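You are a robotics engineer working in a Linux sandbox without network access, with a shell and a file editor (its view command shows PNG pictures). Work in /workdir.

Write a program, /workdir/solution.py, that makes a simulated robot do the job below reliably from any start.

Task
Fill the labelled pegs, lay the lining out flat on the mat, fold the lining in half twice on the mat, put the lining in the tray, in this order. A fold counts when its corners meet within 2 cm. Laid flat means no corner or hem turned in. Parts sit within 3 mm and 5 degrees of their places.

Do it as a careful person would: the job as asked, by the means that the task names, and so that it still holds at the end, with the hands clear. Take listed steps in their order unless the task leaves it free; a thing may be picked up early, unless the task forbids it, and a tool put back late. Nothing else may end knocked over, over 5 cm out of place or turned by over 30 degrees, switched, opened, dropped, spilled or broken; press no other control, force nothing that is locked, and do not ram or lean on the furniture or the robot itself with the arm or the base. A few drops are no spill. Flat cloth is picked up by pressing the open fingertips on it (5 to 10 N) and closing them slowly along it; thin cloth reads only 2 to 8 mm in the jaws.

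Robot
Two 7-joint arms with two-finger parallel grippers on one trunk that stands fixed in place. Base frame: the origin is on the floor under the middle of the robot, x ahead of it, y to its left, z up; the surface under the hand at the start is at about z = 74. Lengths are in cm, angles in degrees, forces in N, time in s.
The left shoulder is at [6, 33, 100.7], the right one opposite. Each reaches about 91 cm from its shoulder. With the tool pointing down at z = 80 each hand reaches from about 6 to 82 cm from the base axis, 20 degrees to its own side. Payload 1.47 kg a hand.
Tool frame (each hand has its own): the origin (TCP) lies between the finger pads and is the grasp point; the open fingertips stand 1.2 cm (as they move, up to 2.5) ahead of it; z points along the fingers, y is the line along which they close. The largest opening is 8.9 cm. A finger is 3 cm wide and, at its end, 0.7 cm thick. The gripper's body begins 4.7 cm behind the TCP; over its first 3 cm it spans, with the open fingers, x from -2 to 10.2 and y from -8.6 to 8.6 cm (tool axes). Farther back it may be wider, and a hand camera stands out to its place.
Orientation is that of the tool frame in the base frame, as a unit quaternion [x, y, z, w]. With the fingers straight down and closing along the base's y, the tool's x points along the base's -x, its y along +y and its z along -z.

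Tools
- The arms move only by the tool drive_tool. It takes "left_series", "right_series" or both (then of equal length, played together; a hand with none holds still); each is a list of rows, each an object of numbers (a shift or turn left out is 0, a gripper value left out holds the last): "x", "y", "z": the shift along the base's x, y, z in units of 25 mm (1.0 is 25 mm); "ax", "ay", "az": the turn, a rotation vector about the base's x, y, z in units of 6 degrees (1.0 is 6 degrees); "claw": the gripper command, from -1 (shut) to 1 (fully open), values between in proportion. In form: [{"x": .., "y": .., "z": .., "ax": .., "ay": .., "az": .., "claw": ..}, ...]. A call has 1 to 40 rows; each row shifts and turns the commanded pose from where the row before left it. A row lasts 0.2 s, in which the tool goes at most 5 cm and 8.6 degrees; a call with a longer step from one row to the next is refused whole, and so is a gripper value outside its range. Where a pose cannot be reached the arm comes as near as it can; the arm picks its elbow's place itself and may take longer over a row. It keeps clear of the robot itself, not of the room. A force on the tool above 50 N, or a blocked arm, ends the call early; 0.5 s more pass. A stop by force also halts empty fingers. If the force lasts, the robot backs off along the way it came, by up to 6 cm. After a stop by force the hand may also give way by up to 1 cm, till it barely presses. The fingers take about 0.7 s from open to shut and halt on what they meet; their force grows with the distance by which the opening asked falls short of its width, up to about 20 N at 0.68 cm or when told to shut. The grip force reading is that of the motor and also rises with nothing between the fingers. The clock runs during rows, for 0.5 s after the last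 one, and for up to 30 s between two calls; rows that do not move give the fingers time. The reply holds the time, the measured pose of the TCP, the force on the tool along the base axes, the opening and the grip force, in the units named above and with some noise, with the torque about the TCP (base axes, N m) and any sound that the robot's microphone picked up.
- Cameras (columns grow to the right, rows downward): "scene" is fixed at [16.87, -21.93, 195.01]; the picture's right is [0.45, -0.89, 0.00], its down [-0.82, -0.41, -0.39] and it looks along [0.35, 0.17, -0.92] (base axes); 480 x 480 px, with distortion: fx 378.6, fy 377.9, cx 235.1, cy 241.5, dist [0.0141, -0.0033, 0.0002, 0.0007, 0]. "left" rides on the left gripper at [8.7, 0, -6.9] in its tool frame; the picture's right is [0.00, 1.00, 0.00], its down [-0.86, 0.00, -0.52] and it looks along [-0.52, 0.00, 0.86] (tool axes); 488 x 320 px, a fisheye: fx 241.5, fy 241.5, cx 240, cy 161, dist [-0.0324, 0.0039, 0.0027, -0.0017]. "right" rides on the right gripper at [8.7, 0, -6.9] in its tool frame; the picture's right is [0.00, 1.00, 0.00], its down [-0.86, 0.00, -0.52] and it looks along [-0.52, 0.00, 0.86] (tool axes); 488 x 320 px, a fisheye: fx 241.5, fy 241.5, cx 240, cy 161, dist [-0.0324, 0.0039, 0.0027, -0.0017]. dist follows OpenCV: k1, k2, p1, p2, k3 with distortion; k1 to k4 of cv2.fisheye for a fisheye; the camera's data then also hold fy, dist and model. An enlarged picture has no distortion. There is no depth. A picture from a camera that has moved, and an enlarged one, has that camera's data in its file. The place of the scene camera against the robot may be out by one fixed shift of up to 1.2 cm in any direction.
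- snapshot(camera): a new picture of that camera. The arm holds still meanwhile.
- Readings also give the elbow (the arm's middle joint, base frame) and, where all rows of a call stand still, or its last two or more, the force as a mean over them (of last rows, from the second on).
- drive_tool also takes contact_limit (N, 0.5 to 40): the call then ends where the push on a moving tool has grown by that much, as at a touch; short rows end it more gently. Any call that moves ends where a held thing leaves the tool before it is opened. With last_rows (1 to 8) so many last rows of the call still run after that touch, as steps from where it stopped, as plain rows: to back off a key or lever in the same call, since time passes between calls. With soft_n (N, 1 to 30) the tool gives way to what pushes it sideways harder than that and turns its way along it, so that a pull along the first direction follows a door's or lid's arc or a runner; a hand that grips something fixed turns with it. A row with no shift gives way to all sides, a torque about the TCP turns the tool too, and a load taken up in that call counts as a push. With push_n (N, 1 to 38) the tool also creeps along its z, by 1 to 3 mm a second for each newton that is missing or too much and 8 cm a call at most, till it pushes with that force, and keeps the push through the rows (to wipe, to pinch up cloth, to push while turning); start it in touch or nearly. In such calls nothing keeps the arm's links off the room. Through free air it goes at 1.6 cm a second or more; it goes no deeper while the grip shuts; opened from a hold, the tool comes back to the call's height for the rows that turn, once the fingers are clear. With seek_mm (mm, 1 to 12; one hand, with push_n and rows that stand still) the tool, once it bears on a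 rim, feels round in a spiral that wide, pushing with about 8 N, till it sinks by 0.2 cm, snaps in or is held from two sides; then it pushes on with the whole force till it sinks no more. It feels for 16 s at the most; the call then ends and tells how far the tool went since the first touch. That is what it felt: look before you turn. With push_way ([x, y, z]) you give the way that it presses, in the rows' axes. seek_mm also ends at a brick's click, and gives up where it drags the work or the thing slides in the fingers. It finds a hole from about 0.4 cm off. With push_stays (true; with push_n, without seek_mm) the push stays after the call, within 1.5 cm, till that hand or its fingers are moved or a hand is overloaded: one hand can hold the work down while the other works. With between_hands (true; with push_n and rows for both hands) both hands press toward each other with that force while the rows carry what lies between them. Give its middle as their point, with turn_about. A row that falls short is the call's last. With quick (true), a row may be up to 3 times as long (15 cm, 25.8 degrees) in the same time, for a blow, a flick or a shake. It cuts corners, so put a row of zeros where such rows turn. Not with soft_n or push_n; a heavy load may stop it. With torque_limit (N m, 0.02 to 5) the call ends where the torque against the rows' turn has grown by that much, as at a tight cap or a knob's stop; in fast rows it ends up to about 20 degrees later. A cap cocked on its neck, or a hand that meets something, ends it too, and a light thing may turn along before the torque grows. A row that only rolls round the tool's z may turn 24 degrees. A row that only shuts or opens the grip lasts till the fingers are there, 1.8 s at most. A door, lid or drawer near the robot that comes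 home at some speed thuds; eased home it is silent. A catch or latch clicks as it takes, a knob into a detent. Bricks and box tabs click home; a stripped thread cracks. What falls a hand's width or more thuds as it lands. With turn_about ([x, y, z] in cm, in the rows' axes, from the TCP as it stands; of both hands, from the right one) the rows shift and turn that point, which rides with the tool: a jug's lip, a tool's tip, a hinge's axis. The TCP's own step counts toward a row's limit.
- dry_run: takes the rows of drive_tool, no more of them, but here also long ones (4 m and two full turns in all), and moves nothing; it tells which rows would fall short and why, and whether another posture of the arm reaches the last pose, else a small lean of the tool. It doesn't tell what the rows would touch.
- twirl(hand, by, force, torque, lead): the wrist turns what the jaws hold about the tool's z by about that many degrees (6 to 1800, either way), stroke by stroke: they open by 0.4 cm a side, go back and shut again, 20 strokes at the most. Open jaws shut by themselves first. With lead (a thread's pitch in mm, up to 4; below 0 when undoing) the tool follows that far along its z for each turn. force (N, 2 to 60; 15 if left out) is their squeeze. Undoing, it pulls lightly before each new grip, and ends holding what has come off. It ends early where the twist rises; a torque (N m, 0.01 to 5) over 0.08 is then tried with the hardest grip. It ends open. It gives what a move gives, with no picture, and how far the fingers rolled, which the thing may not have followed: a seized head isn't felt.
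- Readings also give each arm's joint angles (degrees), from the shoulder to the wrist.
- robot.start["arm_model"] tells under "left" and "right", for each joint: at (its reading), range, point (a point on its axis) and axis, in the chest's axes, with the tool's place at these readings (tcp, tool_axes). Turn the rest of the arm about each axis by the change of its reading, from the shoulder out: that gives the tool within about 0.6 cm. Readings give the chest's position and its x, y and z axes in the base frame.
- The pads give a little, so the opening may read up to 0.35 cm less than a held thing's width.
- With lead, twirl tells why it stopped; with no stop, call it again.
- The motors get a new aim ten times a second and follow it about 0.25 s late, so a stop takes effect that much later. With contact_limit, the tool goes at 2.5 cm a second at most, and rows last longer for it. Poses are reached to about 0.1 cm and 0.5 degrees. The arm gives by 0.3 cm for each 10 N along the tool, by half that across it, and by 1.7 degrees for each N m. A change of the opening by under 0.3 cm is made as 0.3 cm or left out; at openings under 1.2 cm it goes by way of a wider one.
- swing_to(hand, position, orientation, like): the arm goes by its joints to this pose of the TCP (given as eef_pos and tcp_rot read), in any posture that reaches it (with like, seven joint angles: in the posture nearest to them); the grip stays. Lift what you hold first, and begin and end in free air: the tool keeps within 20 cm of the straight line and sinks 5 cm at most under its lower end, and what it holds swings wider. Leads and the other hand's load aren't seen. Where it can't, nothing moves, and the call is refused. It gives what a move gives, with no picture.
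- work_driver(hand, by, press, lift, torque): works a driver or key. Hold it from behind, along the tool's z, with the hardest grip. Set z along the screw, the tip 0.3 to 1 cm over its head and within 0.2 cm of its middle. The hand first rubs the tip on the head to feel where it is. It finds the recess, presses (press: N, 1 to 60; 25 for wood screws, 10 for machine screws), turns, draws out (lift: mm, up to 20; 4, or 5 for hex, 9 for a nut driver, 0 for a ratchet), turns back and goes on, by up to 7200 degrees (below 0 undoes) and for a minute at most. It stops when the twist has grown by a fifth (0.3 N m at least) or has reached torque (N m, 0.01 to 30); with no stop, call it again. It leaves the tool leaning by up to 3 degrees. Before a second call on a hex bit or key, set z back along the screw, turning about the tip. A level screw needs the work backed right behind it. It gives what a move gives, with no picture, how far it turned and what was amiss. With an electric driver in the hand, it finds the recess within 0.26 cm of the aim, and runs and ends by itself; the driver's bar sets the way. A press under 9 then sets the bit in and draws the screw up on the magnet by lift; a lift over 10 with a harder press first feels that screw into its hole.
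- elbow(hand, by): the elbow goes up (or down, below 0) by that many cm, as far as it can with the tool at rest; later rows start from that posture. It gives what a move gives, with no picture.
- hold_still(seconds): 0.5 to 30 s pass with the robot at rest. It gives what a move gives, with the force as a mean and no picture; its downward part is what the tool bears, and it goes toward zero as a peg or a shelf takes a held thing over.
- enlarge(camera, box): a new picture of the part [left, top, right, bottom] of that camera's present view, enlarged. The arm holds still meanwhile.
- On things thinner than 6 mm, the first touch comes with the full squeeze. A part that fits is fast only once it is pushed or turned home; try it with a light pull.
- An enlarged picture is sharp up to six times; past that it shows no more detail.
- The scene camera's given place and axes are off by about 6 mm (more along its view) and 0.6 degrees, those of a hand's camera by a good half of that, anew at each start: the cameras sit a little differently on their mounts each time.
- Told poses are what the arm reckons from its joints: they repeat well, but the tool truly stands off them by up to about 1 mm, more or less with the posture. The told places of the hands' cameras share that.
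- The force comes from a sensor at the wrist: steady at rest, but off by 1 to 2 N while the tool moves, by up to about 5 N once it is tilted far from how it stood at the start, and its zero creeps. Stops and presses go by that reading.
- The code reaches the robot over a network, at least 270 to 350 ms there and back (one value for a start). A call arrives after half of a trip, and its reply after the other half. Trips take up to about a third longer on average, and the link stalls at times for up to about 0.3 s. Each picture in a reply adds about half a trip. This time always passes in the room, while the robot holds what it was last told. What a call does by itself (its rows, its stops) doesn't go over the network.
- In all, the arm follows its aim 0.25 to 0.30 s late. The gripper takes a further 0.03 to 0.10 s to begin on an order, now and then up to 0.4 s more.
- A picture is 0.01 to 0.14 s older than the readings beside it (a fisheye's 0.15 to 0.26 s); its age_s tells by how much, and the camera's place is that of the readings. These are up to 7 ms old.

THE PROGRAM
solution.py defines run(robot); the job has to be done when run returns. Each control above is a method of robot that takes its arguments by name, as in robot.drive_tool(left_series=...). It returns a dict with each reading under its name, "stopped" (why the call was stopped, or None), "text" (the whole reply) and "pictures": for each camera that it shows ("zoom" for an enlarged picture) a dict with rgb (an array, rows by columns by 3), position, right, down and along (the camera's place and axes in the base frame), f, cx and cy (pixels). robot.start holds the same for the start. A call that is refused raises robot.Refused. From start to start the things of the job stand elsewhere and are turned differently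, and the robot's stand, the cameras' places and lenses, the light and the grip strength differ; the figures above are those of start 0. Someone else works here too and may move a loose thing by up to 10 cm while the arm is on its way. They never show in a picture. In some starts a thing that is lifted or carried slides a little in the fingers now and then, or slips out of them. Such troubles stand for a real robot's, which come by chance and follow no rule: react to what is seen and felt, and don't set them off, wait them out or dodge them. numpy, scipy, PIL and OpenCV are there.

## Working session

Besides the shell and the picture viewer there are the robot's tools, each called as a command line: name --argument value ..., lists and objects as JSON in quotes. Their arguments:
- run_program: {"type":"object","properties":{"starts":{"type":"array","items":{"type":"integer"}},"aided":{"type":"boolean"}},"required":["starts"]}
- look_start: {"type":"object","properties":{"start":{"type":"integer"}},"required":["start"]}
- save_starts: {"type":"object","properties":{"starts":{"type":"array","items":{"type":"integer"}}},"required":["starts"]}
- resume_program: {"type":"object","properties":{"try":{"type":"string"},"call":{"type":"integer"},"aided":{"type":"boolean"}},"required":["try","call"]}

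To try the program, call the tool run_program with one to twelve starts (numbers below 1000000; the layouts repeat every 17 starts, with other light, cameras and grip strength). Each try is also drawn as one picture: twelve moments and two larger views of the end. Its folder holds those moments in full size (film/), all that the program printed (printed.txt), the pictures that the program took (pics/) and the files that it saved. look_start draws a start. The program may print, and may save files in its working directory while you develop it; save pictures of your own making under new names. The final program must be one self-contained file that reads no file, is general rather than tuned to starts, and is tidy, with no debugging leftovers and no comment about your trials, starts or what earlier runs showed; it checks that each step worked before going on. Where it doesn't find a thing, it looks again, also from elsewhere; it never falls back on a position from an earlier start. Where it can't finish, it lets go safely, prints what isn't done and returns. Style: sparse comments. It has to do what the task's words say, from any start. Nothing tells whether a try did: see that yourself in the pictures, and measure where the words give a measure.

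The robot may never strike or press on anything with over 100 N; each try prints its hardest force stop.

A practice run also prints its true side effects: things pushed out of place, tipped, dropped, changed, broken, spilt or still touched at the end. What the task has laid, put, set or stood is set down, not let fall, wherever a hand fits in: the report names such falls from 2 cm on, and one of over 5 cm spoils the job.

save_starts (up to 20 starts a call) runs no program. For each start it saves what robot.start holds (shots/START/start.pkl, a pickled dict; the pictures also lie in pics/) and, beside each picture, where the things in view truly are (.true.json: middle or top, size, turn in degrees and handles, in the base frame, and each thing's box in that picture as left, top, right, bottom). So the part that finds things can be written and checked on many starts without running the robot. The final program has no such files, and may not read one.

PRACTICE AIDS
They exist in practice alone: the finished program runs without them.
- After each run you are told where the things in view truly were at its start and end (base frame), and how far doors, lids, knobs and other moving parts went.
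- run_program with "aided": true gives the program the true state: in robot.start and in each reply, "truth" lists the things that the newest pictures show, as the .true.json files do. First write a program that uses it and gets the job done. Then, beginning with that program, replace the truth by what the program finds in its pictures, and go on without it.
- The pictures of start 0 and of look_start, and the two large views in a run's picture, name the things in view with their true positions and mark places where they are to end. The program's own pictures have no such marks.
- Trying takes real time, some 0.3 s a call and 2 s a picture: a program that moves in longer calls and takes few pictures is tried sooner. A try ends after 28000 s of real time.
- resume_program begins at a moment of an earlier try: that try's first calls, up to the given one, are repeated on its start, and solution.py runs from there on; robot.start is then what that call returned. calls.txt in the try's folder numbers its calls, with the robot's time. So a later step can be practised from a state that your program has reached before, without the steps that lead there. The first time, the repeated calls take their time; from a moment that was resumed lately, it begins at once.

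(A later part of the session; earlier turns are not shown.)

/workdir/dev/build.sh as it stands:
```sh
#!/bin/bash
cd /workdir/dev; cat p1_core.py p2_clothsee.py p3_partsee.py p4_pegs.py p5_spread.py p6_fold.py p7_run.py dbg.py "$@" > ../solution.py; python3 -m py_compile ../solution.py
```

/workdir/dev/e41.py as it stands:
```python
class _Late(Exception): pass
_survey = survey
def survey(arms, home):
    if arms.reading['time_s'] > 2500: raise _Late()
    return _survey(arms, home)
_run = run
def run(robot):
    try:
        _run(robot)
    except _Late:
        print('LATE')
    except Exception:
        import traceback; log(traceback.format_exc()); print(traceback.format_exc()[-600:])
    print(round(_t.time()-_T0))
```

```bash
cd /workdir/dev; cat p2_clothsee.py p4_pegs.py
```

```text
# ---------------------------------------------------------------- seeing the lining

SPACING = 0.2
SQUARE = np.array([[-1, -1], [1, -1], [1, 1], [-1, 1]])


def clear_of_gripper(picture):
    """The part of a hand camera's picture that the open gripper and the lens's rim leave free."""
    rows, cols = np.mgrid[:picture["rgb"].shape[0], :picture["rgb"].shape[1]]
    if picture.get("model") != "fisheye":
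        return rows >= 0
    inside = (np.hypot(cols - 243.5, rows - 160) < 236) & (rows > 0)
    return inside & ((rows < 192) | ((abs(cols - 243.5) < 72) & (rows < 290)))


def lining_mask(image):
    hue, sat, val = hsv_of(cv2.GaussianBlur(image, (0, 0), 0.7))
    yellow = (hue > 36) & (hue < 75) & (val > 0.05)
    sure = cv2.morphologyEx((yellow & (sat > 0.56) & (val > 0.16)).astype(np.uint8), cv2.MORPH_OPEN, np.ones((3, 3)))
    likely = yellow & (sat > 0.30) & ((hue > 41) | (sat > 0.5))
    labels, _ = ndimage.label(likely)
    counts = np.bincount(labels[sure > 0], minlength=2)
    counts[0] = 0
    if counts.max() < 40:
        return np.zeros(image.shape[:2], bool)
    mask = cv2.morphologyEx((labels == counts.argmax()).astype(np.uint8), cv2.MORPH_CLOSE, np.ones((3, 3)))
    return ndimage.binary_fill_holes(mask)


def resampled(ring):
    ring = np.vstack([ring, ring[:1]])
    run = np.r_[0, np.cumsum(np.linalg.norm(np.diff(ring, axis=0), axis=1))]
    marks = np.arange(0, run[-1], SPACING)
    return np.stack([np.interp(marks, run, ring[:, k]) for k in (0, 1)], 1)


class Outline:
    """The lining's outline in one picture, on the level of the table, counter-clockwise."""

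    def __init__(self, picture):
        self.picture = picture
        self.mask = lining_mask(picture["image"])
        if not self.mask.any():
            raise Failed("the lining is not in view")
        fine = cv2.resize(cv2.GaussianBlur(self.mask.astype(np.float32), (0, 0), 0.6), None, fx=3, fy=3) > 0.5
        ring = max(cv2.findContours(fine.astype(np.uint8), cv2.RETR_EXTERNAL, cv2.CHAIN_APPROX_NONE)[0], key=len)
        self.pixels = ndimage.gaussian_filter1d((ring[:, 0] - 1) / 3.0, 1.5, axis=0, mode="wrap")
        points = np.clip(on_level(picture, self.pixels, TABLE + 0.2)[:, :2], -150, 200)
        if cv2.contourArea(points.astype(np.float32), oriented=True) < 0:
            points = points[::-1]
        self.points = resampled(points)
        free = ndimage.binary_erosion(clear_of_gripper(picture), iterations=2)
        spots = self.pixel_of(self.points)
        self.seen = free[spots[:, 1], spots[:, 0]]
        moments = cv2.moments(self.points.astype(np.float32))
        self.area = moments["m00"]
        self.middle = np.array([moments["m10"], moments["m01"]]) / max(self.area, 1e-6)
        self.axes = heading(wrap(box_round(self.points)[1], 90) + np.array([0, 90])).T

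    def pixel_of(self, points):
        spots = project(self.picture, np.c_[points, np.full(len(points), TABLE + 0.2)])
        return np.clip(np.round(spots), 0, np.array(self.mask.shape[::-1]) - 1).astype(int)

    def depth(self, xy):
        """How far inside the outline this place lies."""
        return cv2.pointPolygonTest(self.points.astype(np.float32), (float(xy[0]), float(xy[1])), True)

    def stretch(self, index, start, end):
        """The outline's points from so many cm after this point to so many."""
        steps = np.arange(round(start / SPACING), round(end / SPACING) + 1)
        return self.points[(index + steps) % len(self.points)]

    def corners(self):
        """Pointed places: dicts of tip, inward direction, opening angle and how crooked their sides are."""
        shift = round(2.0 / SPACING)
        ahead = np.roll(self.points, -shift, 0) - self.points
        behind = self.points - np.roll(self.points, shift, 0)
        turn = np.degrees(np.arctan2(behind[:, 0] * ahead[:, 1] - behind[:, 1] * ahead[:, 0], (ahead * behind).sum(1)))
        peaks = (turn == ndimage.maximum_filter1d(turn, 2 * shift + 1, mode="wrap")) & (turn > 28) & self.seen
        return [self.corner(index, 0.8, 3.5) for index in np.flatnonzero(peaks)]

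    def corner(self, index, start, end):
        """The corner at this point, from lines through the outline so many cm to either side of it."""
        tip, lines, crooked = self.points[index], [], 0.0
        for part in (self.stretch(index, start, end), self.stretch(index, -end, -start)):
            mean = part.mean(0)
            way = np.linalg.svd(part - mean, full_matrices=False)[2][0]
            lines.append((mean, way if way @ (mean - tip) > 0 else -way))
            crooked = max(crooked, float(np.std((part - mean) @ left_of(way))))
        (a, u), (b, v) = lines
        meet = a + u * np.linalg.lstsq(np.c_[u, -v], b - a, rcond=None)[0][0]
        return dict(tip=meet if length(meet - tip) < 0.6 else tip, meet=meet, inward=unit(u + v), sides=(u, v),
                    crooked=crooked, angle=float(np.degrees(np.arccos(np.clip(u @ v, -1, 1)))),
                    blunt=np.linalg.norm(self.points - meet, axis=1).min(),
                    runs=(self.straight(index, 1, a, u), self.straight(index, -1, b, v)))

    def outermost(self):
        """The indices of the four outermost points, counter-clockwise from the near right one."""
        return (self.points @ (SQUARE @ self.axes).T).argmax(0)

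    def spans(self, axis):
        """The size along this axis of the outline's box, near both ends of the other axis and in its middle."""
        along, across = ((self.points - self.middle) @ self.axes[[axis, 1 - axis]].T).T
        return np.array([np.ptp(along[abs(across - mark) < 0.6]) for mark in (across.min() + 3, 0, across.max() - 3)])

    def straight(self, index, sense, point, way):
        """For how many cm the outline follows this line."""
        part = self.stretch(index, 0, 12) if sense > 0 else self.stretch(index, -12, 0)[::-1]
        off = abs((part - point) @ left_of(way))[4:] > 0.3 + 0.02 * np.arange(len(part) - 4) * SPACING
        return (4 + (off.argmax() if off.any() else len(off))) * SPACING


# ---------------------------------------------------------------- filling the pegs

REST = {"left": pose([39, 28], 100, 10, [-16, 0]), "right": pose([46, -38], 102, -12, [-16, 0])}
PART_VIEWS = [("left", REST["left"]), ("right", pose([44, -10], 102, 0, [-16, 0])), ("right", REST["right"]),
              ("left", pose([52, 38], 104, 15, [-8, 0]))]
TRAY_VIEWS = [REST["right"], pose([50, -28], 106, -5, [-16, 0]), pose([48, -48], 106, -25, [-14, 5])]
POSTURE = [0, -5, 0, 115, 0, 90, -145]
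SIGHT = 9.5
PEG_YAW = -40.0


def untwist(arms):
    """Swing each free arm back to its plain posture if its elbow or wrist has wandered."""
    for hand in HANDS:
        joints = arms.reading[hand + "_joint angles"]
        if hand not in arms.holding and max(abs(joints[2]), abs(joints[4])) > 50:
            goal = REST[hand] + [0, 0, 4, 25 * SIDE[hand], 0, 0]
            arms.go({hand: goal, **parked(arms, [hand])})
            log('UNTWIST', hand, joints, arms.reading[hand + "_joint angles"])
            try:
                arms.call("swing_to", hand=hand, position=goal[:3].tolist(), like=POSTURE,
                          orientation=Rotation.from_matrix(axes_of(goal)).as_quat().tolist())
            except Failed as e:
                log('  ', e)
                arms.call("elbow", hand=hand, by=40)
            log('  now', arms.reading[hand + "_joint angles"], arms.at(hand), arms.reading['time_s'])


def parked(arms, busy):
    return {hand: REST[hand] for hand in HANDS if hand not in busy and hand not in arms.holding}


def look_from(arms, hand, view):
    untwist(arms)
    arms.go({hand: view, OTHER[hand]: REST[OTHER[hand]]}, widths={hand: FULL_OPEN})
    return arms.snap(hand)


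def find_tray(arms):
    for view in TRAY_VIEWS:
        try:
            return Tray(look_from(arms, "right", view))
        except Failed:
            continue
    raise Failed("the tray is not in view")


def locate(arms, colour):
    """The part of this colour, and the others that the same picture shows."""
    for hand, view in PART_VIEWS:
        picture = look_from(arms, hand, view)
        parts = {each: find_part(picture, each, under(picture), 24, TABLE + 0.6) for each in PARTS}
        if parts[colour]:
            return parts.pop(colour), {each: part for each, part in parts.items() if part}
    raise Failed(f"the {PARTS[colour]['name']} is not in view")


def grasps(arms, hand, colour, part, others, tray):
    """The poses in which this hand can take the part with its fingers clear of the tray, the best first."""
    xy, size = part["xy"], PARTS[colour]
    floor = float(tray.level(xy))
    if part["axis"] is None:
        z = floor + max(2.6, size["height"] - 1.6)
        poses = [pose(xy, z, middle_yaw(hand, xy) + turn) for turn in range(-165, 166, 5)]
    else:
        poses = [pose(xy, floor + 2.4, yaw, 15 * heading(yaw)) for yaw in yaw_choices(hand, xy, part["axis"])]
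    prints = np.array([(x, side * (size["radius"] + y)) for x in (-1.5, 0, 1.5) for y in (0.5, 1.3, 2.1)
                       for side in (-1, 1)])

    def is_clear(p):
        return tray.level(xy + prints @ [heading(p[3]), heading(p[3] + 90)]).max() < max(p[2] - 2.3, floor + 0.1)

    def cost(p):
        camera, jaws = xy - 10 * heading(p[3]), (size["radius"] + 4) * heading(p[3] + 90)
        room = min([gap_to_line(other["xy"], xy - jaws, xy + jaws) - 4.5 for other in others.values()] + [1.5])
        return -room + 0.2 * max(0, 20 - length(camera - SHOULDER[hand][:2])) + abs(p[3] - arms.at(hand)[3]) / 200

    return sorted((p for p in poses if reaches(hand, p) and is_clear(p)), key=cost)


def set_down(arms, hand, z):
    arms.move(hand, np.r_[arms.at(hand)[:2], z, arms.at(hand)[3:]], step=0.4, contact_limit=3)


def holds(arms, hand, colour):
    return abs(arms.width(hand) - 2 * PARTS[colour]["radius"]) < 0.7


def carry(arms, hand, colour, *poses):
    if arms.move(hand, *poses, step=3)["stopped"] or not holds(arms, hand, colour):
        raise Failed(f"the {PARTS[colour]['name']} slipped out")


def take(arms, hand, colour, grasp, rise):
    """Go down over the part with the jaws a little wider than it, grip it and lift it."""
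    arms.move(hand, raised(grasp, 3.5))
    if arms.move(hand, grasp, step=0.5, contact_limit=4)["stopped"]:
        arms.lift([hand], 0.5)
    if arms.at(hand)[2] > grasp[2] + 1.3:
        raise Failed("something is under the fingers")
    arms.grip({hand: 2 * PARTS[colour]["radius"] - 1.2}, 4)
    arms.grip({hand: 0})
    carry(arms, hand, colour, raised(grasp, rise))


def slide_clear(arms, xy, tray):
    """Draw a part away from the tray's walls with the fingertips on top of it."""
    way = unit(tray.well - xy) * (1 if max(abs(tray.axes @ (xy - tray.middle)) - [15, 12.5]) < 0 else -1)
    arms.go({"right": pose(xy, TABLE + 10, PEG_YAW), "left": REST["left"]}, widths={"right": 0})
    set_down(arms, "right", TABLE + 3.5)
    arms.play({"right": [{"x": way[0] / 4, "y": way[1] / 4}] * 8}, push_n=2)
    arms.lift(["right"], 8)


def stand_on_mat(arms, colour, tray):
    """Bring the part to a free spot that the right hand reaches, stand it there and return that spot."""
    part, others = locate(arms, colour)
    size = PARTS[colour]
    spot = np.array([41.0, max(-6.0, tray.middle[1] + 27)])
    hand = "left" if part["xy"][1] > spot[1] - 10 else "right"
    for _ in range(4):
        choices = grasps(arms, hand, colour, part, others, tray)
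        if not choices and length(part["xy"] - tray.middle) < 24:
            slide_clear(arms, part["xy"], tray)
        for grasp in choices[::max(1, len(choices) // 6)][:3]:
            arms.go({hand: raised(grasp, 9), OTHER[hand]: REST[OTHER[hand]]}, widths={hand: 2 * size["radius"] + 2.6})
            if arms.is_at(hand, raised(grasp, 9)):
                break
        else:
            raise Failed(f"the {size['name']} is out of reach")
        before, part = part, find_part(arms.snap(hand), colour, part["xy"], 11, float(tray.level(part["xy"])))
        if part is None:
            raise Failed(f"the {size['name']} has gone")
        lying = part["axis"] is not None
        if length(part["xy"] - before["xy"]) < 1.5 and lying == (before["axis"] is not None):
            break
    grasp[:2] = part["xy"]
    log('part', colour, part, grasp)
    standing = [other["xy"] for each, other in others.items() if each == "red" and other["axis"] is None]
    take(arms, hand, colour, grasp, 6.5 if any(gap_to_line(xy, part["xy"], spot) < 9 for xy in standing) else 4.2)
    rep(arms, 'taken', [hand])
    z = arms.at(hand)[2]
    if lying:
        yaw = middle_yaw(hand, spot) + 90 * SIDE[hand]
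        carry(arms, hand, colour, pose(spot, z, yaw, 15 * heading(yaw)), pose(spot, TABLE + 5, yaw, -75 * heading(yaw)))
    else:
        yaw = min(yaw_choices(hand, spot, grasp[3], 30, 160), key=lambda y: abs(y - grasp[3]))
        carry(arms, hand, colour, pose(spot, z, yaw), pose(spot, grasp[2] + 1, yaw))
    rep(arms, 'carried', [hand]); log(arms.at(hand), arms.reading[hand + '_joint angles'])
    set_down(arms, hand, TABLE + 1.8)
    rep(arms, 'set', [hand])
    arms.grip({hand: 2 * size["radius"] + 2.6}, 2)
    arms.lift([hand], 9)
    if lying:
        arms.move(hand, pose(spot, 92, yaw))
    return spot


def sight(arms, xy, z, find):
    """Bring the right hand straight over what `find` shows; the same view each time cancels the camera's errors."""
    for _ in range(3):
        arms.go({"right": pose(xy, z + SIGHT, PEG_YAW), "left": REST["left"]})
        picture = arms.snap("right")
        before, xy = xy, find(picture, xy)
        if xy is None:
            break
        if length(xy - before) < 1.2:
            return xy, picture
    raise Failed("it is not where it was seen")


def put_on_peg(arms, colour, spot, tray):
    size = PARTS[colour]
    top = TABLE + size["height"]
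    if tray.pegs[colour] is None:
        raise Failed(f"the peg for the {size['name']} is hidden")
    xy, _ = sight(arms, spot, top, lambda picture, near: find_top(picture, colour, near, 11, top))
    grasp = pose(xy, max(TABLE + 2.6, top - 1), PEG_YAW)
    arms.grip({"right": 2 * size["radius"] + 2.6})
    take(arms, "right", colour, grasp, 4.2)
    rep(arms, 'regrip', ['right'])
    carry(arms, "right", colour, pose(tray.place(0, 0), grasp[2] + 4.2, PEG_YAW),
          pose(tray.pegs[colour] + 5 * unit(tray.middle - tray.pegs[colour]), DECK + SIGHT, PEG_YAW))
    peg, picture = sight(arms, tray.pegs[colour], DECK, lambda picture, near: find_peg(picture, colour, near, 11))
    here, across = arms.at("right"), heading(PEG_YAW + 90)
    held = find_top(picture, colour, here[:2], 0.5, here[2] + top - grasp[2], 80) if colour != "red" else None
    if held is not None:
        arms.squint = (held - here[:2]) @ across
    log('squint', held is not None, round(arms.squint * 10, 1))
    seat = pose(peg - arms.squint * across, grasp[2] + DECK - TABLE, PEG_YAW)
    carry(arms, "right", colour, raised(seat, PEG_TOP - DECK + 1.2))
    set_down(arms, "right", seat[2] - 1)
    log('over seat', round(arms.at('right')[2] - seat[2], 2), arms.force('right'))
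    for options in (dict(push_n=8), dict(push_n=6, seek_mm=5)):
        if arms.at("right")[2] > seat[2] + (1.4 if "seek_mm" in options else 0.2):
            arms.play({"right": [{}] * 8}, **options)
            log(options, 'over seat', round(arms.at('right')[2] - seat[2], 2), arms.force('right'))
    if arms.at("right")[2] > seat[2] + 1.4:
        carry(arms, "right", colour, raised(arms.at("right"), 1.5), pose(tray.middle, seat[2] + 3, PEG_YAW),
              pose(spot, grasp[2] + 4.2, PEG_YAW))
        raise Failed(f"the {size['name']} does not go on its peg")
    arms.grip({"right": 2 * size["radius"] + 1.6}, 2)
    arms.lift(["right"], 7)


def let_go(arms):
    """Set down whatever the hands hold, open them and raise them."""
    for hand in HANDS:
        if arms.reading[hand + "_finger_force"] > 5 and arms.width(hand) > 1.5:
            set_down(arms, hand, TABLE + 1.8)
        arms.grip({hand: min(FULL_OPEN, arms.width(hand) + 2.5)})
        arms.lift([hand], max(0.0, 88 - arms.at(hand)[2]))


def fill_pegs(arms):
    tries = dict.fromkeys(PARTS, 10)
    while True:
        tray = find_tray(arms)
        colour = next((colour for colour in tray.pegs if tries[colour]), None)
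        if colour is None:
            break
        tries[colour] -= 1
        try:
            put_on_peg(arms, colour, stand_on_mat(arms, colour, tray), tray)
        except Failed as trouble:
            log('TROUBLE', trouble)
            let_go(arms)
    if tray.pegs:
        raise Failed("not on the pegs: " + ", ".join(PARTS[colour]["name"] for colour in tray.pegs))
    return tray
```

```bash
cd /workdir/dev; sed 's/2500/950/' e41.py > e44.py; ./build.sh e44.py; wc -l ../solution.py; cat t13.py
```

```text
1539 ../solution.py
import sys; sys.path.insert(0,'/workdir/dev')
from mock import *
g=boot('p1_core.py','p2_clothsee.py','p3_partsee.py','p4_pegs.py','p5_spread.py','p6_fold.py')
g.update(log=lambda *a: print('    ',*a) if '-v' in sys.argv else None, rep=lambda a,tag='',hands=None: print('   ',tag,[(a.at(h).round(1).tolist(), round(g['spare_reach'](h,a.at(h)),1)) for h in (hands or [])]) if '-v' in sys.argv else None, truth=lambda *a:None, short=lambda c:'')
SQ=g['SQUARE']; home=np.array([40,-5.5])
def rect(c,a,b,ang=0): return c+(SQ*[a/2,b/2])@[g['heading'](ang),g['heading'](ang+90)]
def test(name,poly,f):
    m=Mock(g,poly); a=g['Arms'](m)
    try: f(a); print(name,'ok',round(m.t))
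    except g['Failed'] as e: print(name,'Failed:',e,round(m.t))
    except Exception: print(name,'CRASH'); traceback.print_exc()
def sh(a): return g['Sheet'](g['survey'](a,home))
test('widen',rect(home,36,26),lambda a:g['widen'](a,home,sh(a)))
q=rect(np.array([45,46+2.6-9.9]),16.2,19.8)
test('push',q,lambda a:g['push_tray'](a,np.array([40,-14])))
def f(a):
    t=g['find_tray'](a); t.middle=np.array([40,-14.])
    g['lay_in_well'](a,g['take_end'](a,q,46,19.8,4),t)
test('lay',q,f)
test('roll',q,lambda a:g['roll_flat'](a,np.array([45,48.6]),np.array([0,1.])))
test('tray',q,lambda a:g['put_in_tray'](a,home,46,np.array([41.5,-42])))
test('fold2',rect(np.array([45,46+2.6-19.8]),16.2,39.6),lambda a:g['fold_second'](a,home,46))
```

run_program --starts '[62,77,55,73,71,70,67,78,74,75,76,68]' --aided true

```text
start 62: the program ran to its end; ended at 1069 s after 391 calls; force stops 0; side effects: none; picture: runs/074_start62/film.png
truly, at the start (base frame, cm): spool of red thread middle [38.5, 25.6, 75.6], turned 101.0 degrees; roll of teal binding middle [29.8, 31.9, 75.8], turned -87.0 degrees; roll of black webbing middle [26.8, 21.8, 76.0], turned -31.0 degrees; lining middle [50.6, 23.6, 75.8], its own corners [[46.6, 25.4, 74.1], [41.3, 15.2, 75.6], [58.1, 24.5, 74.1], [51.8, 36.3, 74.1]], 23% lying open; mat top [54.5, -8.0, 74.0], turned -90.0 degrees; tray top [37.7, -42.0, 74.5], turned -90.0 degrees; trimmings board middle [30.3, 23.4, 74.4], turned -87.0 degrees; leaflet middle [74.2, -18.7, 87.3], turned -76.0 degrees; tray middle [41.5, -42.0, 76.5], turned -90.0 degrees
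truly, at the end (base frame, cm): spool of red thread middle [52.7, -33.6, 79.3], turned -91.0 degrees; roll of teal binding middle [52.8, -41.7, 77.8], turned -85.0 degrees; roll of black webbing middle [52.9, -49.9, 78.0], turned -30.0 degrees; lining middle [49.1, -1.1, 74.6], its own corners [[52.7, -20.9, 74.1], [39.1, 3.4, 74.3], [57.3, 23.9, 74.1], [33.9, -4.1, 75.3]], 49% lying open; mat top [54.5, -8.0, 74.0], turned -90.0 degrees; tray top [37.7, -41.9, 74.5], turned -90.0 degrees; tray middle [41.5, -41.8, 76.5], turned -90.0 degrees; trimmings board middle [30.1, 23.2, 74.4], turned -87.0 degrees; leaflet middle [74.2, -18.7, 87.3], turned -76.0 degrees
LATE
1874

start 77: the program ran to its end; ended at 1006 s after 401 calls; force stops 0; side effects: none; picture: runs/074_start77/film.png
truly, at the start (base frame, cm): spool of red thread middle [34.4, 19.8, 75.6], turned 18.0 degrees; roll of teal binding middle [34.5, 43.0, 75.6], turned -114.0 degrees; roll of black webbing middle [29.5, 33.0, 76.0], turned 20.0 degrees; lining middle [58.5, 28.3, 75.7], its own corners [[55.3, 31.5, 74.1], [49.2, 21.6, 75.4], [68.2, 28.7, 74.1], [64.6, 42.1, 74.1]], 30% lying open; mat top [54.5, 2.0, 74.0], turned -90.0 degrees; tray top [37.7, -32.0, 74.5], turned -90.0 degrees; trimmings board middle [30.0, 35.5, 74.4], turned -90.0 degrees; leaflet middle [74.2, -9.4, 87.3], turned -108.0 degrees; tray middle [41.5, -32.0, 76.5], turned -90.0 degrees
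truly, at the end (base frame, cm): spool of red thread middle [52.4, -24.3, 79.3], turned 121.0 degrees; roll of teal binding middle [52.5, -32.5, 77.8], turned -118.0 degrees; roll of black webbing middle [52.5, -40.7, 78.0], turned 15.0 degrees; lining middle [42.8, 19.9, 75.5], its own corners [[39.0, 26.8, 74.1], [37.2, 11.9, 74.2], [41.3, 22.4, 74.1], [38.6, 26.6, 74.3]], 28% lying open; mat top [54.5, 2.0, 74.0], turned -90.0 degrees; tray top [37.4, -32.6, 74.5], turned -90.0 degrees; tray middle [41.2, -32.6, 76.5], turned -90.0 degrees; trimmings board middle [30.1, 35.6, 74.4], turned -90.0 degrees; barrel block middle [62.0, -64.5, 74.6], turned -90.0 degrees; black cord lock barrel middle [68.0, -64.5, 76.4], turned -90.0 degrees; leaflet middle [74.2, -9.4, 87.3], turned -108.0 degrees
LATE
1617

start 55: the program ran to its end; ended at 1086 s after 433 calls; force stops 0; side effects: none; picture: runs/074_start55/film.png
truly, at the start (base frame, cm): spool of red thread middle [26.7, 31.0, 77.3], turned 154.0 degrees; roll of teal binding middle [32.2, 24.8, 75.8], turned 177.0 degrees; roll of black webbing middle [34.9, 35.3, 75.8], turned -101.0 degrees; lining middle [48.8, 28.2, 76.0], its own corners [[46.3, 34.2, 74.1], [39.2, 22.3, 75.5], [59.5, 27.5, 74.1], [50.2, 40.6, 74.1]], 27% lying open; mat top [54.5, 2.0, 74.0], turned -90.0 degrees; tray top [37.7, -32.0, 74.5], turned -90.0 degrees; trimmings board middle [30.0, 35.5, 74.4], turned -90.0 degrees; leaflet middle [75.9, -5.5, 87.3], turned -78.0 degrees; tray middle [41.5, -32.0, 76.5], turned -90.0 degrees
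truly, at the end (base frame, cm): spool of red thread middle [52.6, -23.7, 79.3], turned 155.0 degrees; roll of teal binding middle [52.7, -31.9, 77.8], turned -174.0 degrees; roll of black webbing middle [52.9, -40.0, 78.0], turned -98.0 degrees; lining middle [37.5, -32.0, 74.9], its own corners [[30.1, -41.5, 74.6], [29.9, -41.6, 75.1], [29.7, -41.7, 74.9], [30.0, -41.7, 74.8]], 25% lying open; mat top [54.5, 2.0, 74.0], turned -90.0 degrees; tray top [37.7, -32.1, 74.5], turned -89.0 degrees; tray middle [41.5, -32.0, 76.5], turned -89.0 degrees; trimmings board middle [30.4, 35.8, 74.4], turned -89.0 degrees; teal cord lock barrel middle [56.0, -64.5, 76.4], turned -90.0 degrees; red cord lock barrel middle [62.0, -64.5, 76.4], turned -90.0 degrees; barrel block middle [62.0, -64.5, 74.6], turned -90.0 degrees; black cord lock barrel middle [68.0, -64.5, 76.4], turned -90.0 degrees
1712

start 73: the program ran to its end; ended at 1143 s after 440 calls; force stops 0; side effects: none; picture: runs/074_start73/film.png
truly, at the start (base frame, cm): spool of red thread middle [33.0, 14.8, 77.3], turned -70.0 degrees; roll of teal binding middle [26.0, 13.3, 75.6], turned -110.0 degrees; roll of black webbing middle [27.3, 29.9, 76.0], turned -117.0 degrees; lining middle [52.3, 17.8, 76.0], its own corners [[47.2, 23.8, 74.1], [44.7, 9.4, 75.7], [61.7, 19.9, 74.1], [51.1, 29.6, 74.1]], 26% lying open; mat top [54.5, -8.0, 74.0], turned -90.0 degrees; tray top [37.7, -42.0, 74.5], turned -90.0 degrees; trimmings board middle [30.0, 25.5, 74.4], turned -90.0 degrees; leaflet middle [73.4, -17.4, 87.3], turned -74.0 degrees
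truly, at the end (base frame, cm): spool of red thread middle [52.7, -33.4, 79.3], turned -57.0 degrees; roll of teal binding middle [52.8, -41.5, 77.8], turned -115.0 degrees; roll of black webbing middle [52.9, -49.7, 78.0], turned -111.0 degrees; lining middle [36.8, -41.1, 74.9], its own corners [[28.8, -50.4, 74.6], [29.4, -50.1, 75.1], [29.1, -50.6, 74.7], [29.3, -50.8, 74.7]], 26% lying open; mat top [54.5, -8.0, 74.0], turned -90.0 degrees; tray top [37.7, -41.7, 74.5], turned -89.0 degrees; tray middle [41.6, -41.7, 76.5], turned -89.0 degrees; trimmings board middle [30.3, 25.7, 74.4], turned -90.0 degrees; leaflet middle [73.4, -17.4, 87.3], turned -74.0 degrees
1960

start 71: the program ran to its end; ended at 990 s after 366 calls; force stops 0; side effects: none; picture: runs/074_start71/film.png
truly, at the start (base frame, cm): spool of red thread middle [31.9, 15.8, 77.3], turned -26.0 degrees; roll of teal binding middle [30.8, 33.3, 75.8], turned 163.0 degrees; roll of black webbing middle [32.5, 22.4, 76.0], turned -97.0 degrees; lining middle [49.7, 19.2, 76.0], its own corners [[46.0, 21.7, 74.1], [41.8, 11.9, 75.5], [58.5, 20.5, 74.1], [52.6, 33.4, 74.1]], 28% lying open; mat top [54.5, -8.0, 74.0], turned -90.0 degrees; tray top [37.7, -42.0, 74.5], turned -90.0 degrees; trimmings board middle [30.6, 25.5, 74.4], turned -102.0 degrees; leaflet middle [77.5, -13.3, 87.3], turned -72.0 degrees; tray middle [41.5, -42.0, 76.5], turned -90.0 degrees
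truly, at the end (base frame, cm): spool of red thread middle [52.7, -34.0, 79.3], turned -26.0 degrees; roll of teal binding middle [52.8, -42.2, 77.8], turned 163.0 degrees; roll of black webbing middle [52.9, -50.3, 78.0], turned -97.0 degrees; lining middle [47.8, -5.0, 74.4], its own corners [[38.7, 17.3, 74.3], [31.7, -21.4, 74.1], [51.0, -25.3, 75.0], [58.6, 9.6, 74.3]], 66% lying open; mat top [54.5, -8.0, 74.0], turned -90.0 degrees; tray top [37.7, -42.3, 74.5], turned -90.0 degrees; trimmings board middle [30.7, 25.6, 74.4], turned -102.0 degrees; tray middle [41.5, -42.3, 76.5], turned -90.0 degrees; leaflet middle [77.5, -13.3, 87.3], turned -72.0 degrees
LATE
1892

start 70: the program ran to its end; ended at 1051 s after 407 calls; force stops 0; side effects: none; picture: runs/074_start70/film.png
truly, at the start (base frame, cm): spool of red thread middle [24.6, 10.0, 75.6], turned 156.0 degrees; roll of teal binding middle [26.1, 38.2, 75.6], turned -152.0 degrees; roll of black webbing middle [26.6, 25.4, 76.0], turned -176.0 degrees; lining middle [59.5, 25.7, 76.0], its own corners [[56.2, 33.2, 74.1], [50.1, 19.8, 75.5], [70.0, 24.1, 74.1], [59.2, 37.8, 74.1]], 28% lying open; mat top [54.5, -8.0, 74.0], turned -90.0 degrees; tray top [37.7, -42.0, 74.5], turned -90.0 degrees; leaflet middle [71.2, -19.8, 87.3], turned -86.0 degrees; trimmings board middle [30.1, 26.4, 74.4], turned -91.0 degrees; tray middle [41.5, -42.0, 76.5], turned -90.0 degrees
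truly, at the end (base frame, cm): spool of red thread middle [52.8, -33.5, 79.3], turned -4.0 degrees; roll of teal binding middle [52.9, -41.6, 77.8], turned -152.0 degrees; roll of black webbing middle [53.0, -49.8, 78.0], turned -176.0 degrees; lining middle [30.7, -1.8, 74.6], its own corners [[40.1, 16.0, 74.1], [33.0, -4.1, 74.1], [21.3, -21.6, 74.1], [26.5, 14.4, 74.6]], 39% lying open; mat top [54.5, -8.0, 74.0], turned -90.0 degrees; tray top [37.8, -41.8, 74.5], turned -90.0 degrees; trimmings board middle [30.2, 26.6, 74.4], turned -91.0 degrees; tray middle [41.6, -41.8, 76.5], turned -90.0 degrees; leaflet middle [71.2, -19.8, 87.3], turned -86.0 degrees
LATE
1800

start 67: the program ran to its end; ended at 986 s after 404 calls; force stops 0; side effects: none; picture: runs/074_start67/film.png
truly, at the start (base frame, cm): spool of red thread middle [30.9, 14.9, 75.6], turned -179.0 degrees; roll of teal binding middle [31.2, 43.5, 75.8], turned 135.0 degrees; roll of black webbing middle [29.5, 31.3, 76.0], turned -88.0 degrees; lining middle [49.6, 28.8, 76.0], its own corners [[47.3, 34.5, 74.1], [41.3, 23.5, 76.3], [60.6, 25.6, 74.1], [57.5, 40.7, 74.1]], 24% lying open; mat top [54.5, -3.0, 74.0], turned -90.0 degrees; tray top [37.7, -37.0, 74.5], turned -90.0 degrees; trimmings board middle [29.5, 31.7, 74.4], turned -88.0 degrees; leaflet middle [75.5, -12.9, 87.3], turned -86.0 degrees; tray middle [41.5, -37.0, 76.5], turned -90.0 degrees
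truly, at the end (base frame, cm): spool of red thread middle [52.8, -28.8, 79.3], turned -145.0 degrees; roll of teal binding middle [52.8, -37.1, 77.8], turned 129.0 degrees; roll of black webbing middle [52.8, -45.1, 78.0], turned -85.0 degrees; lining middle [44.9, -3.4, 74.4], its own corners [[54.2, -10.3, 74.1], [57.0, 16.0, 74.1], [27.2, 13.3, 74.4], [31.4, -17.9, 74.1]], 72% lying open; mat top [54.5, -3.0, 74.0], turned -90.0 degrees; tray top [37.7, -37.0, 74.5], turned -90.0 degrees; tray middle [41.5, -37.0, 76.5], turned -90.0 degrees; trimmings board middle [29.8, 31.7, 74.4], turned -87.0 degrees; teal cord lock barrel middle [56.0, -69.5, 76.4], turned -90.0 degrees; leaflet middle [75.5, -12.9, 87.3], turned -86.0 degrees; red cord lock barrel middle [62.0, -69.5, 76.4], turned -90.0 degrees; barrel block middle [62.0, -69.5, 74.6], turned -90.0 degrees
LATE
1888

start 78: the program ran to its end; ended at 1073 s after 405 calls; force stops 0; side effects: none; picture: runs/074_start78/film.png
truly, at the start (base frame, cm): spool of red thread middle [37.6, 13.3, 75.6], turned -107.0 degrees; roll of teal binding middle [34.0, 36.0, 75.8], turned 70.0 degrees; roll of black webbing middle [32.4, 23.5, 76.0], turned 143.0 degrees; lining middle [48.5, 19.6, 76.2], its own corners [[46.4, 22.2, 74.1], [40.5, 13.5, 75.6], [59.1, 18.1, 74.1], [52.4, 32.1, 74.1]], 24% lying open; mat top [54.5, -8.0, 74.0], turned -90.0 degrees; tray top [37.7, -42.0, 74.5], turned -90.0 degrees; trimmings board middle [30.7, 26.1, 74.4], turned -95.0 degrees; leaflet middle [71.0, -21.0, 87.3], turned -86.0 degrees
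truly, at the end (base frame, cm): spool of red thread middle [52.7, -30.7, 79.3], turned -179.0 degrees; roll of teal binding middle [52.8, -38.8, 77.8], turned 69.0 degrees; roll of black webbing middle [53.0, -47.0, 78.0], turned 144.0 degrees; lining middle [39.3, -4.9, 74.7], its own corners [[25.3, 11.3, 74.1], [55.0, 9.8, 74.3], [54.1, -18.7, 74.1], [21.6, -18.4, 74.2]], 70% lying open; mat top [54.5, -8.0, 74.0], turned -90.0 degrees; tray top [37.7, -39.0, 74.5], turned -89.0 degrees; tray middle [41.6, -39.0, 76.5], turned -89.0 degrees; trimmings board middle [30.7, 26.2, 74.4], turned -95.0 degrees; leaflet middle [71.0, -21.0, 87.3], turned -86.0 degrees
LATE
2081

start 74: the program ran to its end; ended at 1114 s after 434 calls; force stops 1, the hardest at 50 N; side effects: none; picture: runs/074_start74/film.png
truly, at the start (base frame, cm): spool of red thread middle [37.8, 26.0, 75.7], turned -92.0 degrees; roll of teal binding middle [25.8, 43.0, 75.7], turned 131.0 degrees; roll of black webbing middle [30.0, 35.1, 76.0], turned -90.0 degrees; lining middle [58.8, 32.3, 75.9], its own corners [[55.2, 38.2, 74.1], [50.4, 25.2, 75.8], [68.1, 31.6, 74.1], [62.1, 45.9, 74.1]], 25% lying open; mat top [54.5, 2.0, 74.0], turned -90.0 degrees; tray top [37.7, -32.0, 74.5], turned -90.0 degrees; trimmings board middle [30.0, 35.5, 74.4], turned -90.0 degrees; leaflet middle [75.5, -4.3, 87.3], turned -99.0 degrees; tray middle [41.5, -32.0, 76.5], turned -90.0 degrees
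truly, at the end (base frame, cm): spool of red thread middle [52.6, -23.5, 79.3], turned 88.0 degrees; roll of teal binding middle [52.7, -31.6, 77.8], turned 178.0 degrees; roll of black webbing middle [52.8, -39.8, 78.0], turned -90.0 degrees; lining middle [37.1, -31.2, 74.9], its own corners [[29.7, -41.3, 74.6], [29.8, -40.6, 74.6], [29.6, -40.2, 74.6], [29.9, -41.0, 74.9]], 26% lying open; mat top [54.5, 2.0, 74.0], turned -90.0 degrees; tray top [37.6, -31.8, 74.5], turned -90.0 degrees; tray middle [41.4, -31.8, 76.5], turned -90.0 degrees; trimmings board middle [30.0, 35.8, 74.4], turned -90.0 degrees; teal cord lock barrel middle [56.0, -64.5, 76.4], turned -90.0 degrees; barrel block middle [62.0, -64.5, 74.6], turned -90.0 degrees; black cord lock barrel middle [68.0, -64.5, 76.4], turned -90.0 degrees
2029

start 75: the program ran to its end; ended at 1099 s after 434 calls; force stops 0; side effects: none; picture: runs/074_start75/film.png
truly, at the start (base frame, cm): spool of red thread middle [30.4, 17.8, 77.3], turned -140.0 degrees; roll of teal binding middle [32.0, 33.5, 75.8], turned 10.0 degrees; roll of black webbing middle [29.0, 25.2, 76.0], turned -87.0 degrees; lining middle [58.3, 17.6, 76.2], its own corners [[54.8, 20.4, 74.1], [49.1, 11.4, 75.3], [68.8, 13.7, 74.1], [61.6, 31.1, 74.1]], 26% lying open; mat top [54.5, -8.0, 74.0], turned -90.0 degrees; tray top [37.7, -42.0, 74.5], turned -90.0 degrees; leaflet middle [69.2, -9.2, 87.3], turned -90.0 degrees; trimmings board middle [29.0, 25.6, 74.4], turned -87.0 degrees; tray middle [41.5, -42.0, 76.5], turned -90.0 degrees
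truly, at the end (base frame, cm): spool of red thread middle [52.4, -33.2, 79.3], turned -141.0 degrees; roll of teal binding middle [52.5, -41.3, 77.8], turned 10.0 degrees; roll of black webbing middle [52.7, -49.5, 78.0], turned -87.0 degrees; lining middle [36.6, -40.9, 74.9], its own corners [[28.8, -50.7, 74.8], [29.2, -50.5, 74.6], [28.9, -50.0, 74.6], [29.3, -50.3, 76.2]], 26% lying open; mat top [54.5, -8.0, 74.0], turned -90.0 degrees; tray top [37.4, -41.5, 74.5], turned -89.0 degrees; tray middle [41.3, -41.5, 76.5], turned -89.0 degrees; trimmings board middle [28.7, 25.6, 74.4], turned -88.0 degrees; leaflet middle [69.2, -9.2, 87.3], turned -90.0 degrees
LATE
2066

start 76: the program ran to its end; ended at 1027 s after 393 calls; force stops 0; side effects: none; picture: runs/074_start76/film.png
truly, at the start (base frame, cm): spool of red thread middle [29.0, 15.7, 77.3], turned -22.0 degrees; roll of teal binding middle [33.2, 33.9, 75.8], turned -132.0 degrees; roll of black webbing middle [28.1, 24.0, 76.0], turned -95.0 degrees; lining middle [53.4, 20.9, 75.9], its own corners [[50.8, 27.0, 74.1], [45.5, 14.3, 75.6], [64.7, 20.8, 74.1], [58.5, 33.0, 74.1]], 26% lying open; mat top [54.5, -8.0, 74.0], turned -90.0 degrees; tray top [37.7, -42.0, 74.5], turned -90.0 degrees; leaflet middle [70.5, -6.9, 87.3], turned -89.0 degrees; trimmings board middle [30.0, 25.5, 74.4], turned -90.0 degrees; tray middle [41.5, -42.0, 76.5], turned -90.0 degrees
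truly, at the end (base frame, cm): spool of red thread middle [52.7, -33.7, 79.3], turned -23.0 degrees; roll of teal binding middle [52.8, -41.8, 77.8], turned -130.0 degrees; roll of black webbing middle [52.9, -50.0, 78.0], turned -95.0 degrees; lining middle [54.1, -5.8, 75.0], its own corners [[58.1, 10.7, 75.0], [51.9, -25.2, 74.5], [46.9, -22.9, 74.1], [60.3, 13.4, 74.7]], 27% lying open; mat top [54.5, -8.0, 74.0], turned -90.0 degrees; tray top [37.7, -42.0, 74.5], turned -90.0 degrees; trimmings board middle [30.2, 25.5, 74.4], turned -90.0 degrees; tray middle [41.6, -42.0, 76.5], turned -90.0 degrees; leaflet middle [70.5, -6.9, 87.3], turned -89.0 degrees
LATE
2020

start 68: the program ran to its end; ended at 1135 s after 424 calls; force stops 0; side effects: none; picture: runs/074_start68/film.png
truly, at the start (base frame, cm): spool of red thread middle [36.8, 11.4, 75.6], turned 52.0 degrees; roll of teal binding middle [26.4, 38.6, 75.5], turned -125.0 degrees; roll of black webbing middle [32.6, 28.5, 76.0], turned 158.0 degrees; lining middle [57.3, 28.3, 76.0], its own corners [[54.2, 32.3, 74.1], [47.8, 23.9, 75.5], [66.3, 27.6, 74.1], [61.6, 40.4, 74.1]], 24% lying open; mat top [54.5, -8.0, 74.0], turned -90.0 degrees; tray top [37.7, -42.0, 74.5], turned -90.0 degrees; trimmings board middle [30.0, 25.5, 74.4], turned -90.0 degrees; leaflet middle [74.5, -19.9, 87.3], turned -85.0 degrees; tray middle [41.5, -42.0, 76.5], turned -90.0 degrees
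truly, at the end (base frame, cm): spool of red thread middle [52.3, -34.0, 79.3], turned 179.0 degrees; roll of teal binding middle [52.4, -42.1, 77.8], turned -125.0 degrees; roll of black webbing middle [52.5, -50.3, 78.0], turned 155.0 degrees; lining middle [36.9, -42.5, 74.9], its own corners [[29.7, -52.7, 74.8], [29.8, -52.3, 74.7], [29.4, -51.9, 74.6], [29.8, -52.3, 75.0]], 26% lying open; mat top [54.5, -8.0, 74.0], turned -90.0 degrees; tray top [37.3, -42.3, 74.5], turned -89.0 degrees; tray middle [41.2, -42.3, 76.5], turned -89.0 degrees; trimmings board middle [30.1, 25.4, 74.4], turned -89.0 degrees; leaflet middle [74.5, -19.9, 87.3], turned -85.0 degrees
2116
```

```bash
cd /workdir; for s in 62 77 55 73 71 70 67 78 74 75 76 68; do echo "== $s"; grep -E '^(FLAT|FOLD1|FOLD2|LAID|TRAY|ANEW|FAILED|CHECK|WIDTHS|in well|ROLLED)|faces|force|stopped' runs/074_start$s/log.txt | grep -v 'contact_limit\|grew' | sed -E 's/ top [0-9.]+ \[\[.*//; s/ l\[.*F\[[^]]*\]//; s/\[\[.*\]\] [0-9.]+$//' | cut -c1-140; done
```

```text
== 62
FLAT t 454.7 gaps [39.4, 39.2, 32.5, 31.9, 51.0, 50.7] open 1.0
FOLD1 t 482.2 gaps [39.4, 39.5, 0.6, 1.2, 39.6, 39.3] open 0.5
WIDTHS [16.61, 16.64, 16.77]
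CHECK [0.2 1.5 0.3 0.7] -0.4
[faces] t538.5 r766 w0.35/27.8 
FOLD2 t 551.8 gaps [1.1, 1.5, 0.9, 0.8, 1.4, 1.4] open 0.26
CHECK [ 0.6 -0.5  1.1  0.5] 0.5
ANEW the tray does not slide
== 77
   !! 103.1 stopped in row 9 (right hand): the held thing left the tool; the commanded pose is now the measured one
   !! 185.8 stopped in row 7 (left hand): the held thing left the tool; the commanded pose is now the measured one
FLAT t 686.3 gaps [39.7, 39.3, 32.7, 32.6, 51.1, 51.4] open 0.98
FOLD1 t 713.2 gaps [39.7, 39.8, 0.6, 0.3, 39.9, 39.6] open 0.51
WIDTHS [16.74, 16.43, 16.51]
CHECK [-0.2 -0.5 -0.1 -0.2] -0.7
[faces] t777.7 r1299 w0.35/4.2 
FOLD2 t 791.4 gaps [0.8, 0.3, 0.5, 0.5, 0.7, 0.5] open 0.26
CHECK [ 0.1 -0.3  0.  -0.3] -0.1
ANEW the tray does not slide
== 55
   !! 159.2 stopped in row 6 (right hand): the held thing left the tool; the commanded pose is now the measured one
FLAT t 742.8 gaps [39.7, 39.4, 32.5, 32.7, 51.1, 51.4] open 1.0
FOLD1 t 770.0 gaps [39.8, 39.4, 1.0, 0.3, 39.7, 39.5] open 0.5
WIDTHS [16.37, 16.65, 16.7]
CHECK [-0.1  1.  -0.  -0.2] -0.7
[faces] t834.5 r1373 w0.35/7.2 
FOLD2 t 847.7 gaps [1.1, 0.6, 1.0, 0.4, 1.4, 0.4] open 0.26
CHECK [ 0.5 -0.1  0.6 -0.3] 0.1
[faces] t981.8 r1550 w0.64/17.2 
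LAID t 1006.3 gaps [0.6, 0.4, 0.4, 0.4, 0.7, 0.3] open 0.26
TRAY t 1058.7 gaps [0.5, 0.3, 0.3, 0.3, 0.5, 0.3] open 0.25
in well [[-8.3 -9.2] [ 7.8 -8.8] [ 7.5 10.5] [-8.7 10.3]]
CHECK [-0.1 -0.5 -0.1 -0.3] -0.0
== 73
   !! 129.0 stopped in row 10 (left hand): the held thing left the tool; the commanded pose is now the measured one
FLAT t 763.0 gaps [39.2, 39.4, 32.4, 32.6, 51.2, 50.8] open 1.0
FOLD1 t 790.4 gaps [39.2, 39.4, 0.4, 1.0, 39.5, 39.1] open 0.5
WIDTHS [16.43, 16.57, 16.64]
CHECK [-0.4  0.7 -0.  -0.2] -0.4
[faces] t867.1 r1589 w0.32/28.0 
FOLD2 t 880.8 gaps [0.9, 0.2, 0.4, 0.7, 0.5, 0.6] open 0.26
CHECK [-0.1 -0.   0.2 -0.6] -0.1
[faces] t1004.5 r1751 w0.57/27.9 
LAID t 1028.5 gaps [0.8, 0.3, 0.6, 0.7, 0.4, 0.8] open 0.26
TRAY t 1110.5 gaps [0.8, 0.3, 0.6, 0.7, 0.4, 0.8] open 0.26
in well [[-8.6 -9.2] [ 7.4 -9.2] [ 7.3 10.6] [-9.1 10.5]]
CHECK [-0.2  0.   0.2 -0.1] -0.3
== 71
FLAT t 462.1 gaps [39.1, 39.7, 31.4, 32.4, 51.1, 50.3] open 0.97
FOLD1 t 488.7 gaps [39.5, 39.8, 0.4, 0.7, 40.0, 39.3] open 0.51
WIDTHS [16.6, 16.25, 16.39]
CHECK [-0.4  0.2 -0.2  0.3] -1.1
[faces] t539.9 r857 w0.33/27.5 
FOLD2 t 553.4 gaps [0.9, 0.5, 0.4, 0.6, 0.6, 0.7] open 0.27
CHECK [-0.4  0.2  0.5  0.1] 0.1
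ANEW the tray does not slide
== 70
FLAT t 574.4 gaps [39.4, 39.2, 32.0, 32.3, 50.3, 51.2] open 0.99
FOLD1 t 606.2 gaps [39.6, 39.2, 0.5, 1.1, 39.0, 39.8] open 0.5
WIDTHS [16.32, 16.61, 16.54]
CHECK [-0.7  0.2 -0.1 -1. ] -0.6
[faces] t662.7 r1045 w0.36/7.2 
FOLD2 t 676.4 gaps [1.1, 0.5, 0.7, 1.0, 0.9, 1.0] open 0.26
CHECK [-0.5 -0.4  0.2 -0.6] -0.2
ANEW the tray does not slide
   !! 910.1 stopped in row 2 (left hand): the held thing left the tool; the commanded pose is now the measured one
== 67
   !! 148.8 stopped in row 18 (left hand): the held thing left the tool; the commanded pose is now the measured one
   !! 224.5 stopped in row 15 (right hand): the held thing left the tool; the commanded pose is now the measured one
   !! 278.4 stopped in row 15 (right hand): the held thing left the tool; the commanded pose is now the measured one
== 78
FLAT t 437.4 gaps [38.9, 39.5, 31.8, 32.3, 50.8, 50.6] open 0.99
FOLD1 t 464.5 gaps [39.2, 39.5, 0.2, 1.1, 39.6, 39.1] open 0.5
WIDTHS [16.59, 16.57, 16.68]
CHECK [-0.1  0.6 -0.1 -0.2] -0.3
[faces] t524.1 r822 w0.33/6.4 
FOLD2 t 537.6 gaps [0.5, 1.0, 0.2, 0.6, 1.0, 0.5] open 0.26
CHECK [ 0.5 -0.4  0.4 -0.6] -0.2
[faces] t656.9 r1028 w0.69/15.5 
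LAID t 680.4 gaps [0.4, 0.9, 0.5, 0.8, 0.7, 0.6] open 0.27
ANEW the tray does not slide
== 74
   !! 85.2 stopped in row 18 (left hand): the held thing left the tool; the commanded pose is now the measured one
   !! 117.1 stopped in row 1 (left hand): the held thing left the tool; the commanded pose is now the measured one
   !! 673.6 stopped in row 2 (left hand): the force on the tool passed its limit at 50 N (the readings are from after the stop); the command
FLAT t 784.4 gaps [39.3, 39.3, 32.1, 32.4, 50.6, 51.1] open 0.98
FOLD1 t 811.9 gaps [38.5, 39.5, 0.4, 1.2, 39.6, 38.4] open 0.49
WIDTHS [16.71, 16.58, 16.79]
CHECK [-0.7  0.7  0.2  0.1] -1.1
[faces] t875.5 r1639 w0.4/9.5 
FOLD2 t 889.2 gaps [1.0, 0.8, 0.5, 0.6, 0.9, 1.1] open 0.25
CHECK [-0.4  0.   0.8 -0. ] 0.3
[faces] t1008.8 r1806 w0.6/28.2 
LAID t 1034.4 gaps [0.6, 0.9, 0.5, 0.5, 1.1, 0.4] open 0.26
TRAY t 1086.2 gaps [0.7, 0.9, 0.5, 0.4, 1.1, 0.5] open 0.26
in well [[-7.8 -9.1] [ 8.3 -8.7] [ 8.  11.4] [-8.7 11. ]]
CHECK [-0.1  0.4  0.5  0.3] -0.2
== 75
FLAT t 778.4 gaps [39.2, 39.3, 32.1, 32.3, 50.7, 50.8] open 1.0
FOLD1 t 804.7 gaps [39.5, 39.5, 0.5, 0.8, 39.4, 39.6] open 0.51
WIDTHS [16.71, 16.49, 16.77]
CHECK [0.1 1.  0.2 0.1] -0.5
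[faces] t863.8 r1695 w0.41/5.1 
FOLD2 t 877.3 gaps [0.7, 1.7, 1.3, 0.6, 1.2, 1.4] open 0.26
CHECK [ 0.4 -0.2  0.7  0.2] 0.2
[faces] t975.5 r1854 w0.7/14.3 
LAID t 999.8 gaps [0.5, 1.7, 1.6, 0.6, 0.7, 1.6] open 0.26
ANEW the tray does not slide
== 76
FLAT t 650.2 gaps [38.8, 38.9, 32.1, 32.3, 49.8, 51.1] open 0.97
FOLD1 t 681.8 gaps [39.2, 39.4, 0.4, 0.5, 39.3, 39.3] open 0.49
WIDTHS [16.61, 16.52, 16.63]
CHECK [-0.1  0.5 -0.2 -0.7] -0.5
[faces] t744.9 r1523 w0.37/9.3 
FOLD2 t 758.4 gaps [0.4, 0.7, 0.4, 0.5, 0.8, 0.5] open 0.26
CHECK [-0.1 -0.1  0.3 -0.7] -0.2
ANEW the tray does not slide
== 68
   !! 253.2 stopped in row 2 (left hand): the held thing left the tool; the commanded pose is now the measured one
FLAT t 775.4 gaps [39.4, 39.4, 32.7, 31.8, 50.9, 50.9] open 0.98
FOLD1 t 802.5 gaps [39.5, 39.6, 0.4, 0.3, 39.6, 39.5] open 0.51
WIDTHS [16.66, 16.47, 16.62]
CHECK [-0.1  0.3  0.  -0. ] -0.5
[faces] t861.3 r1702 w0.4/6.0 
FOLD2 t 874.7 gaps [0.5, 0.6, 0.2, 0.2, 0.5, 0.5] open 0.26
CHECK [-0.4  0.3  0.5  0. ] -0.1
[faces] t1021.5 r1938 w0.64/14.9 
LAID t 1045.2 gaps [0.4, 0.7, 0.4, 0.5, 0.8, 0.3] open 0.26
TRAY t 1103.2 gaps [0.4, 0.7, 0.5, 0.6, 0.9, 0.3] open 0.26
in well [[-7.4 -9.6] [ 8.5 -9. ] [ 7.9 10.6] [-8.3 10.1]]
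CHECK [-0.3 -0.2  0.  -0. ] -0.2
```

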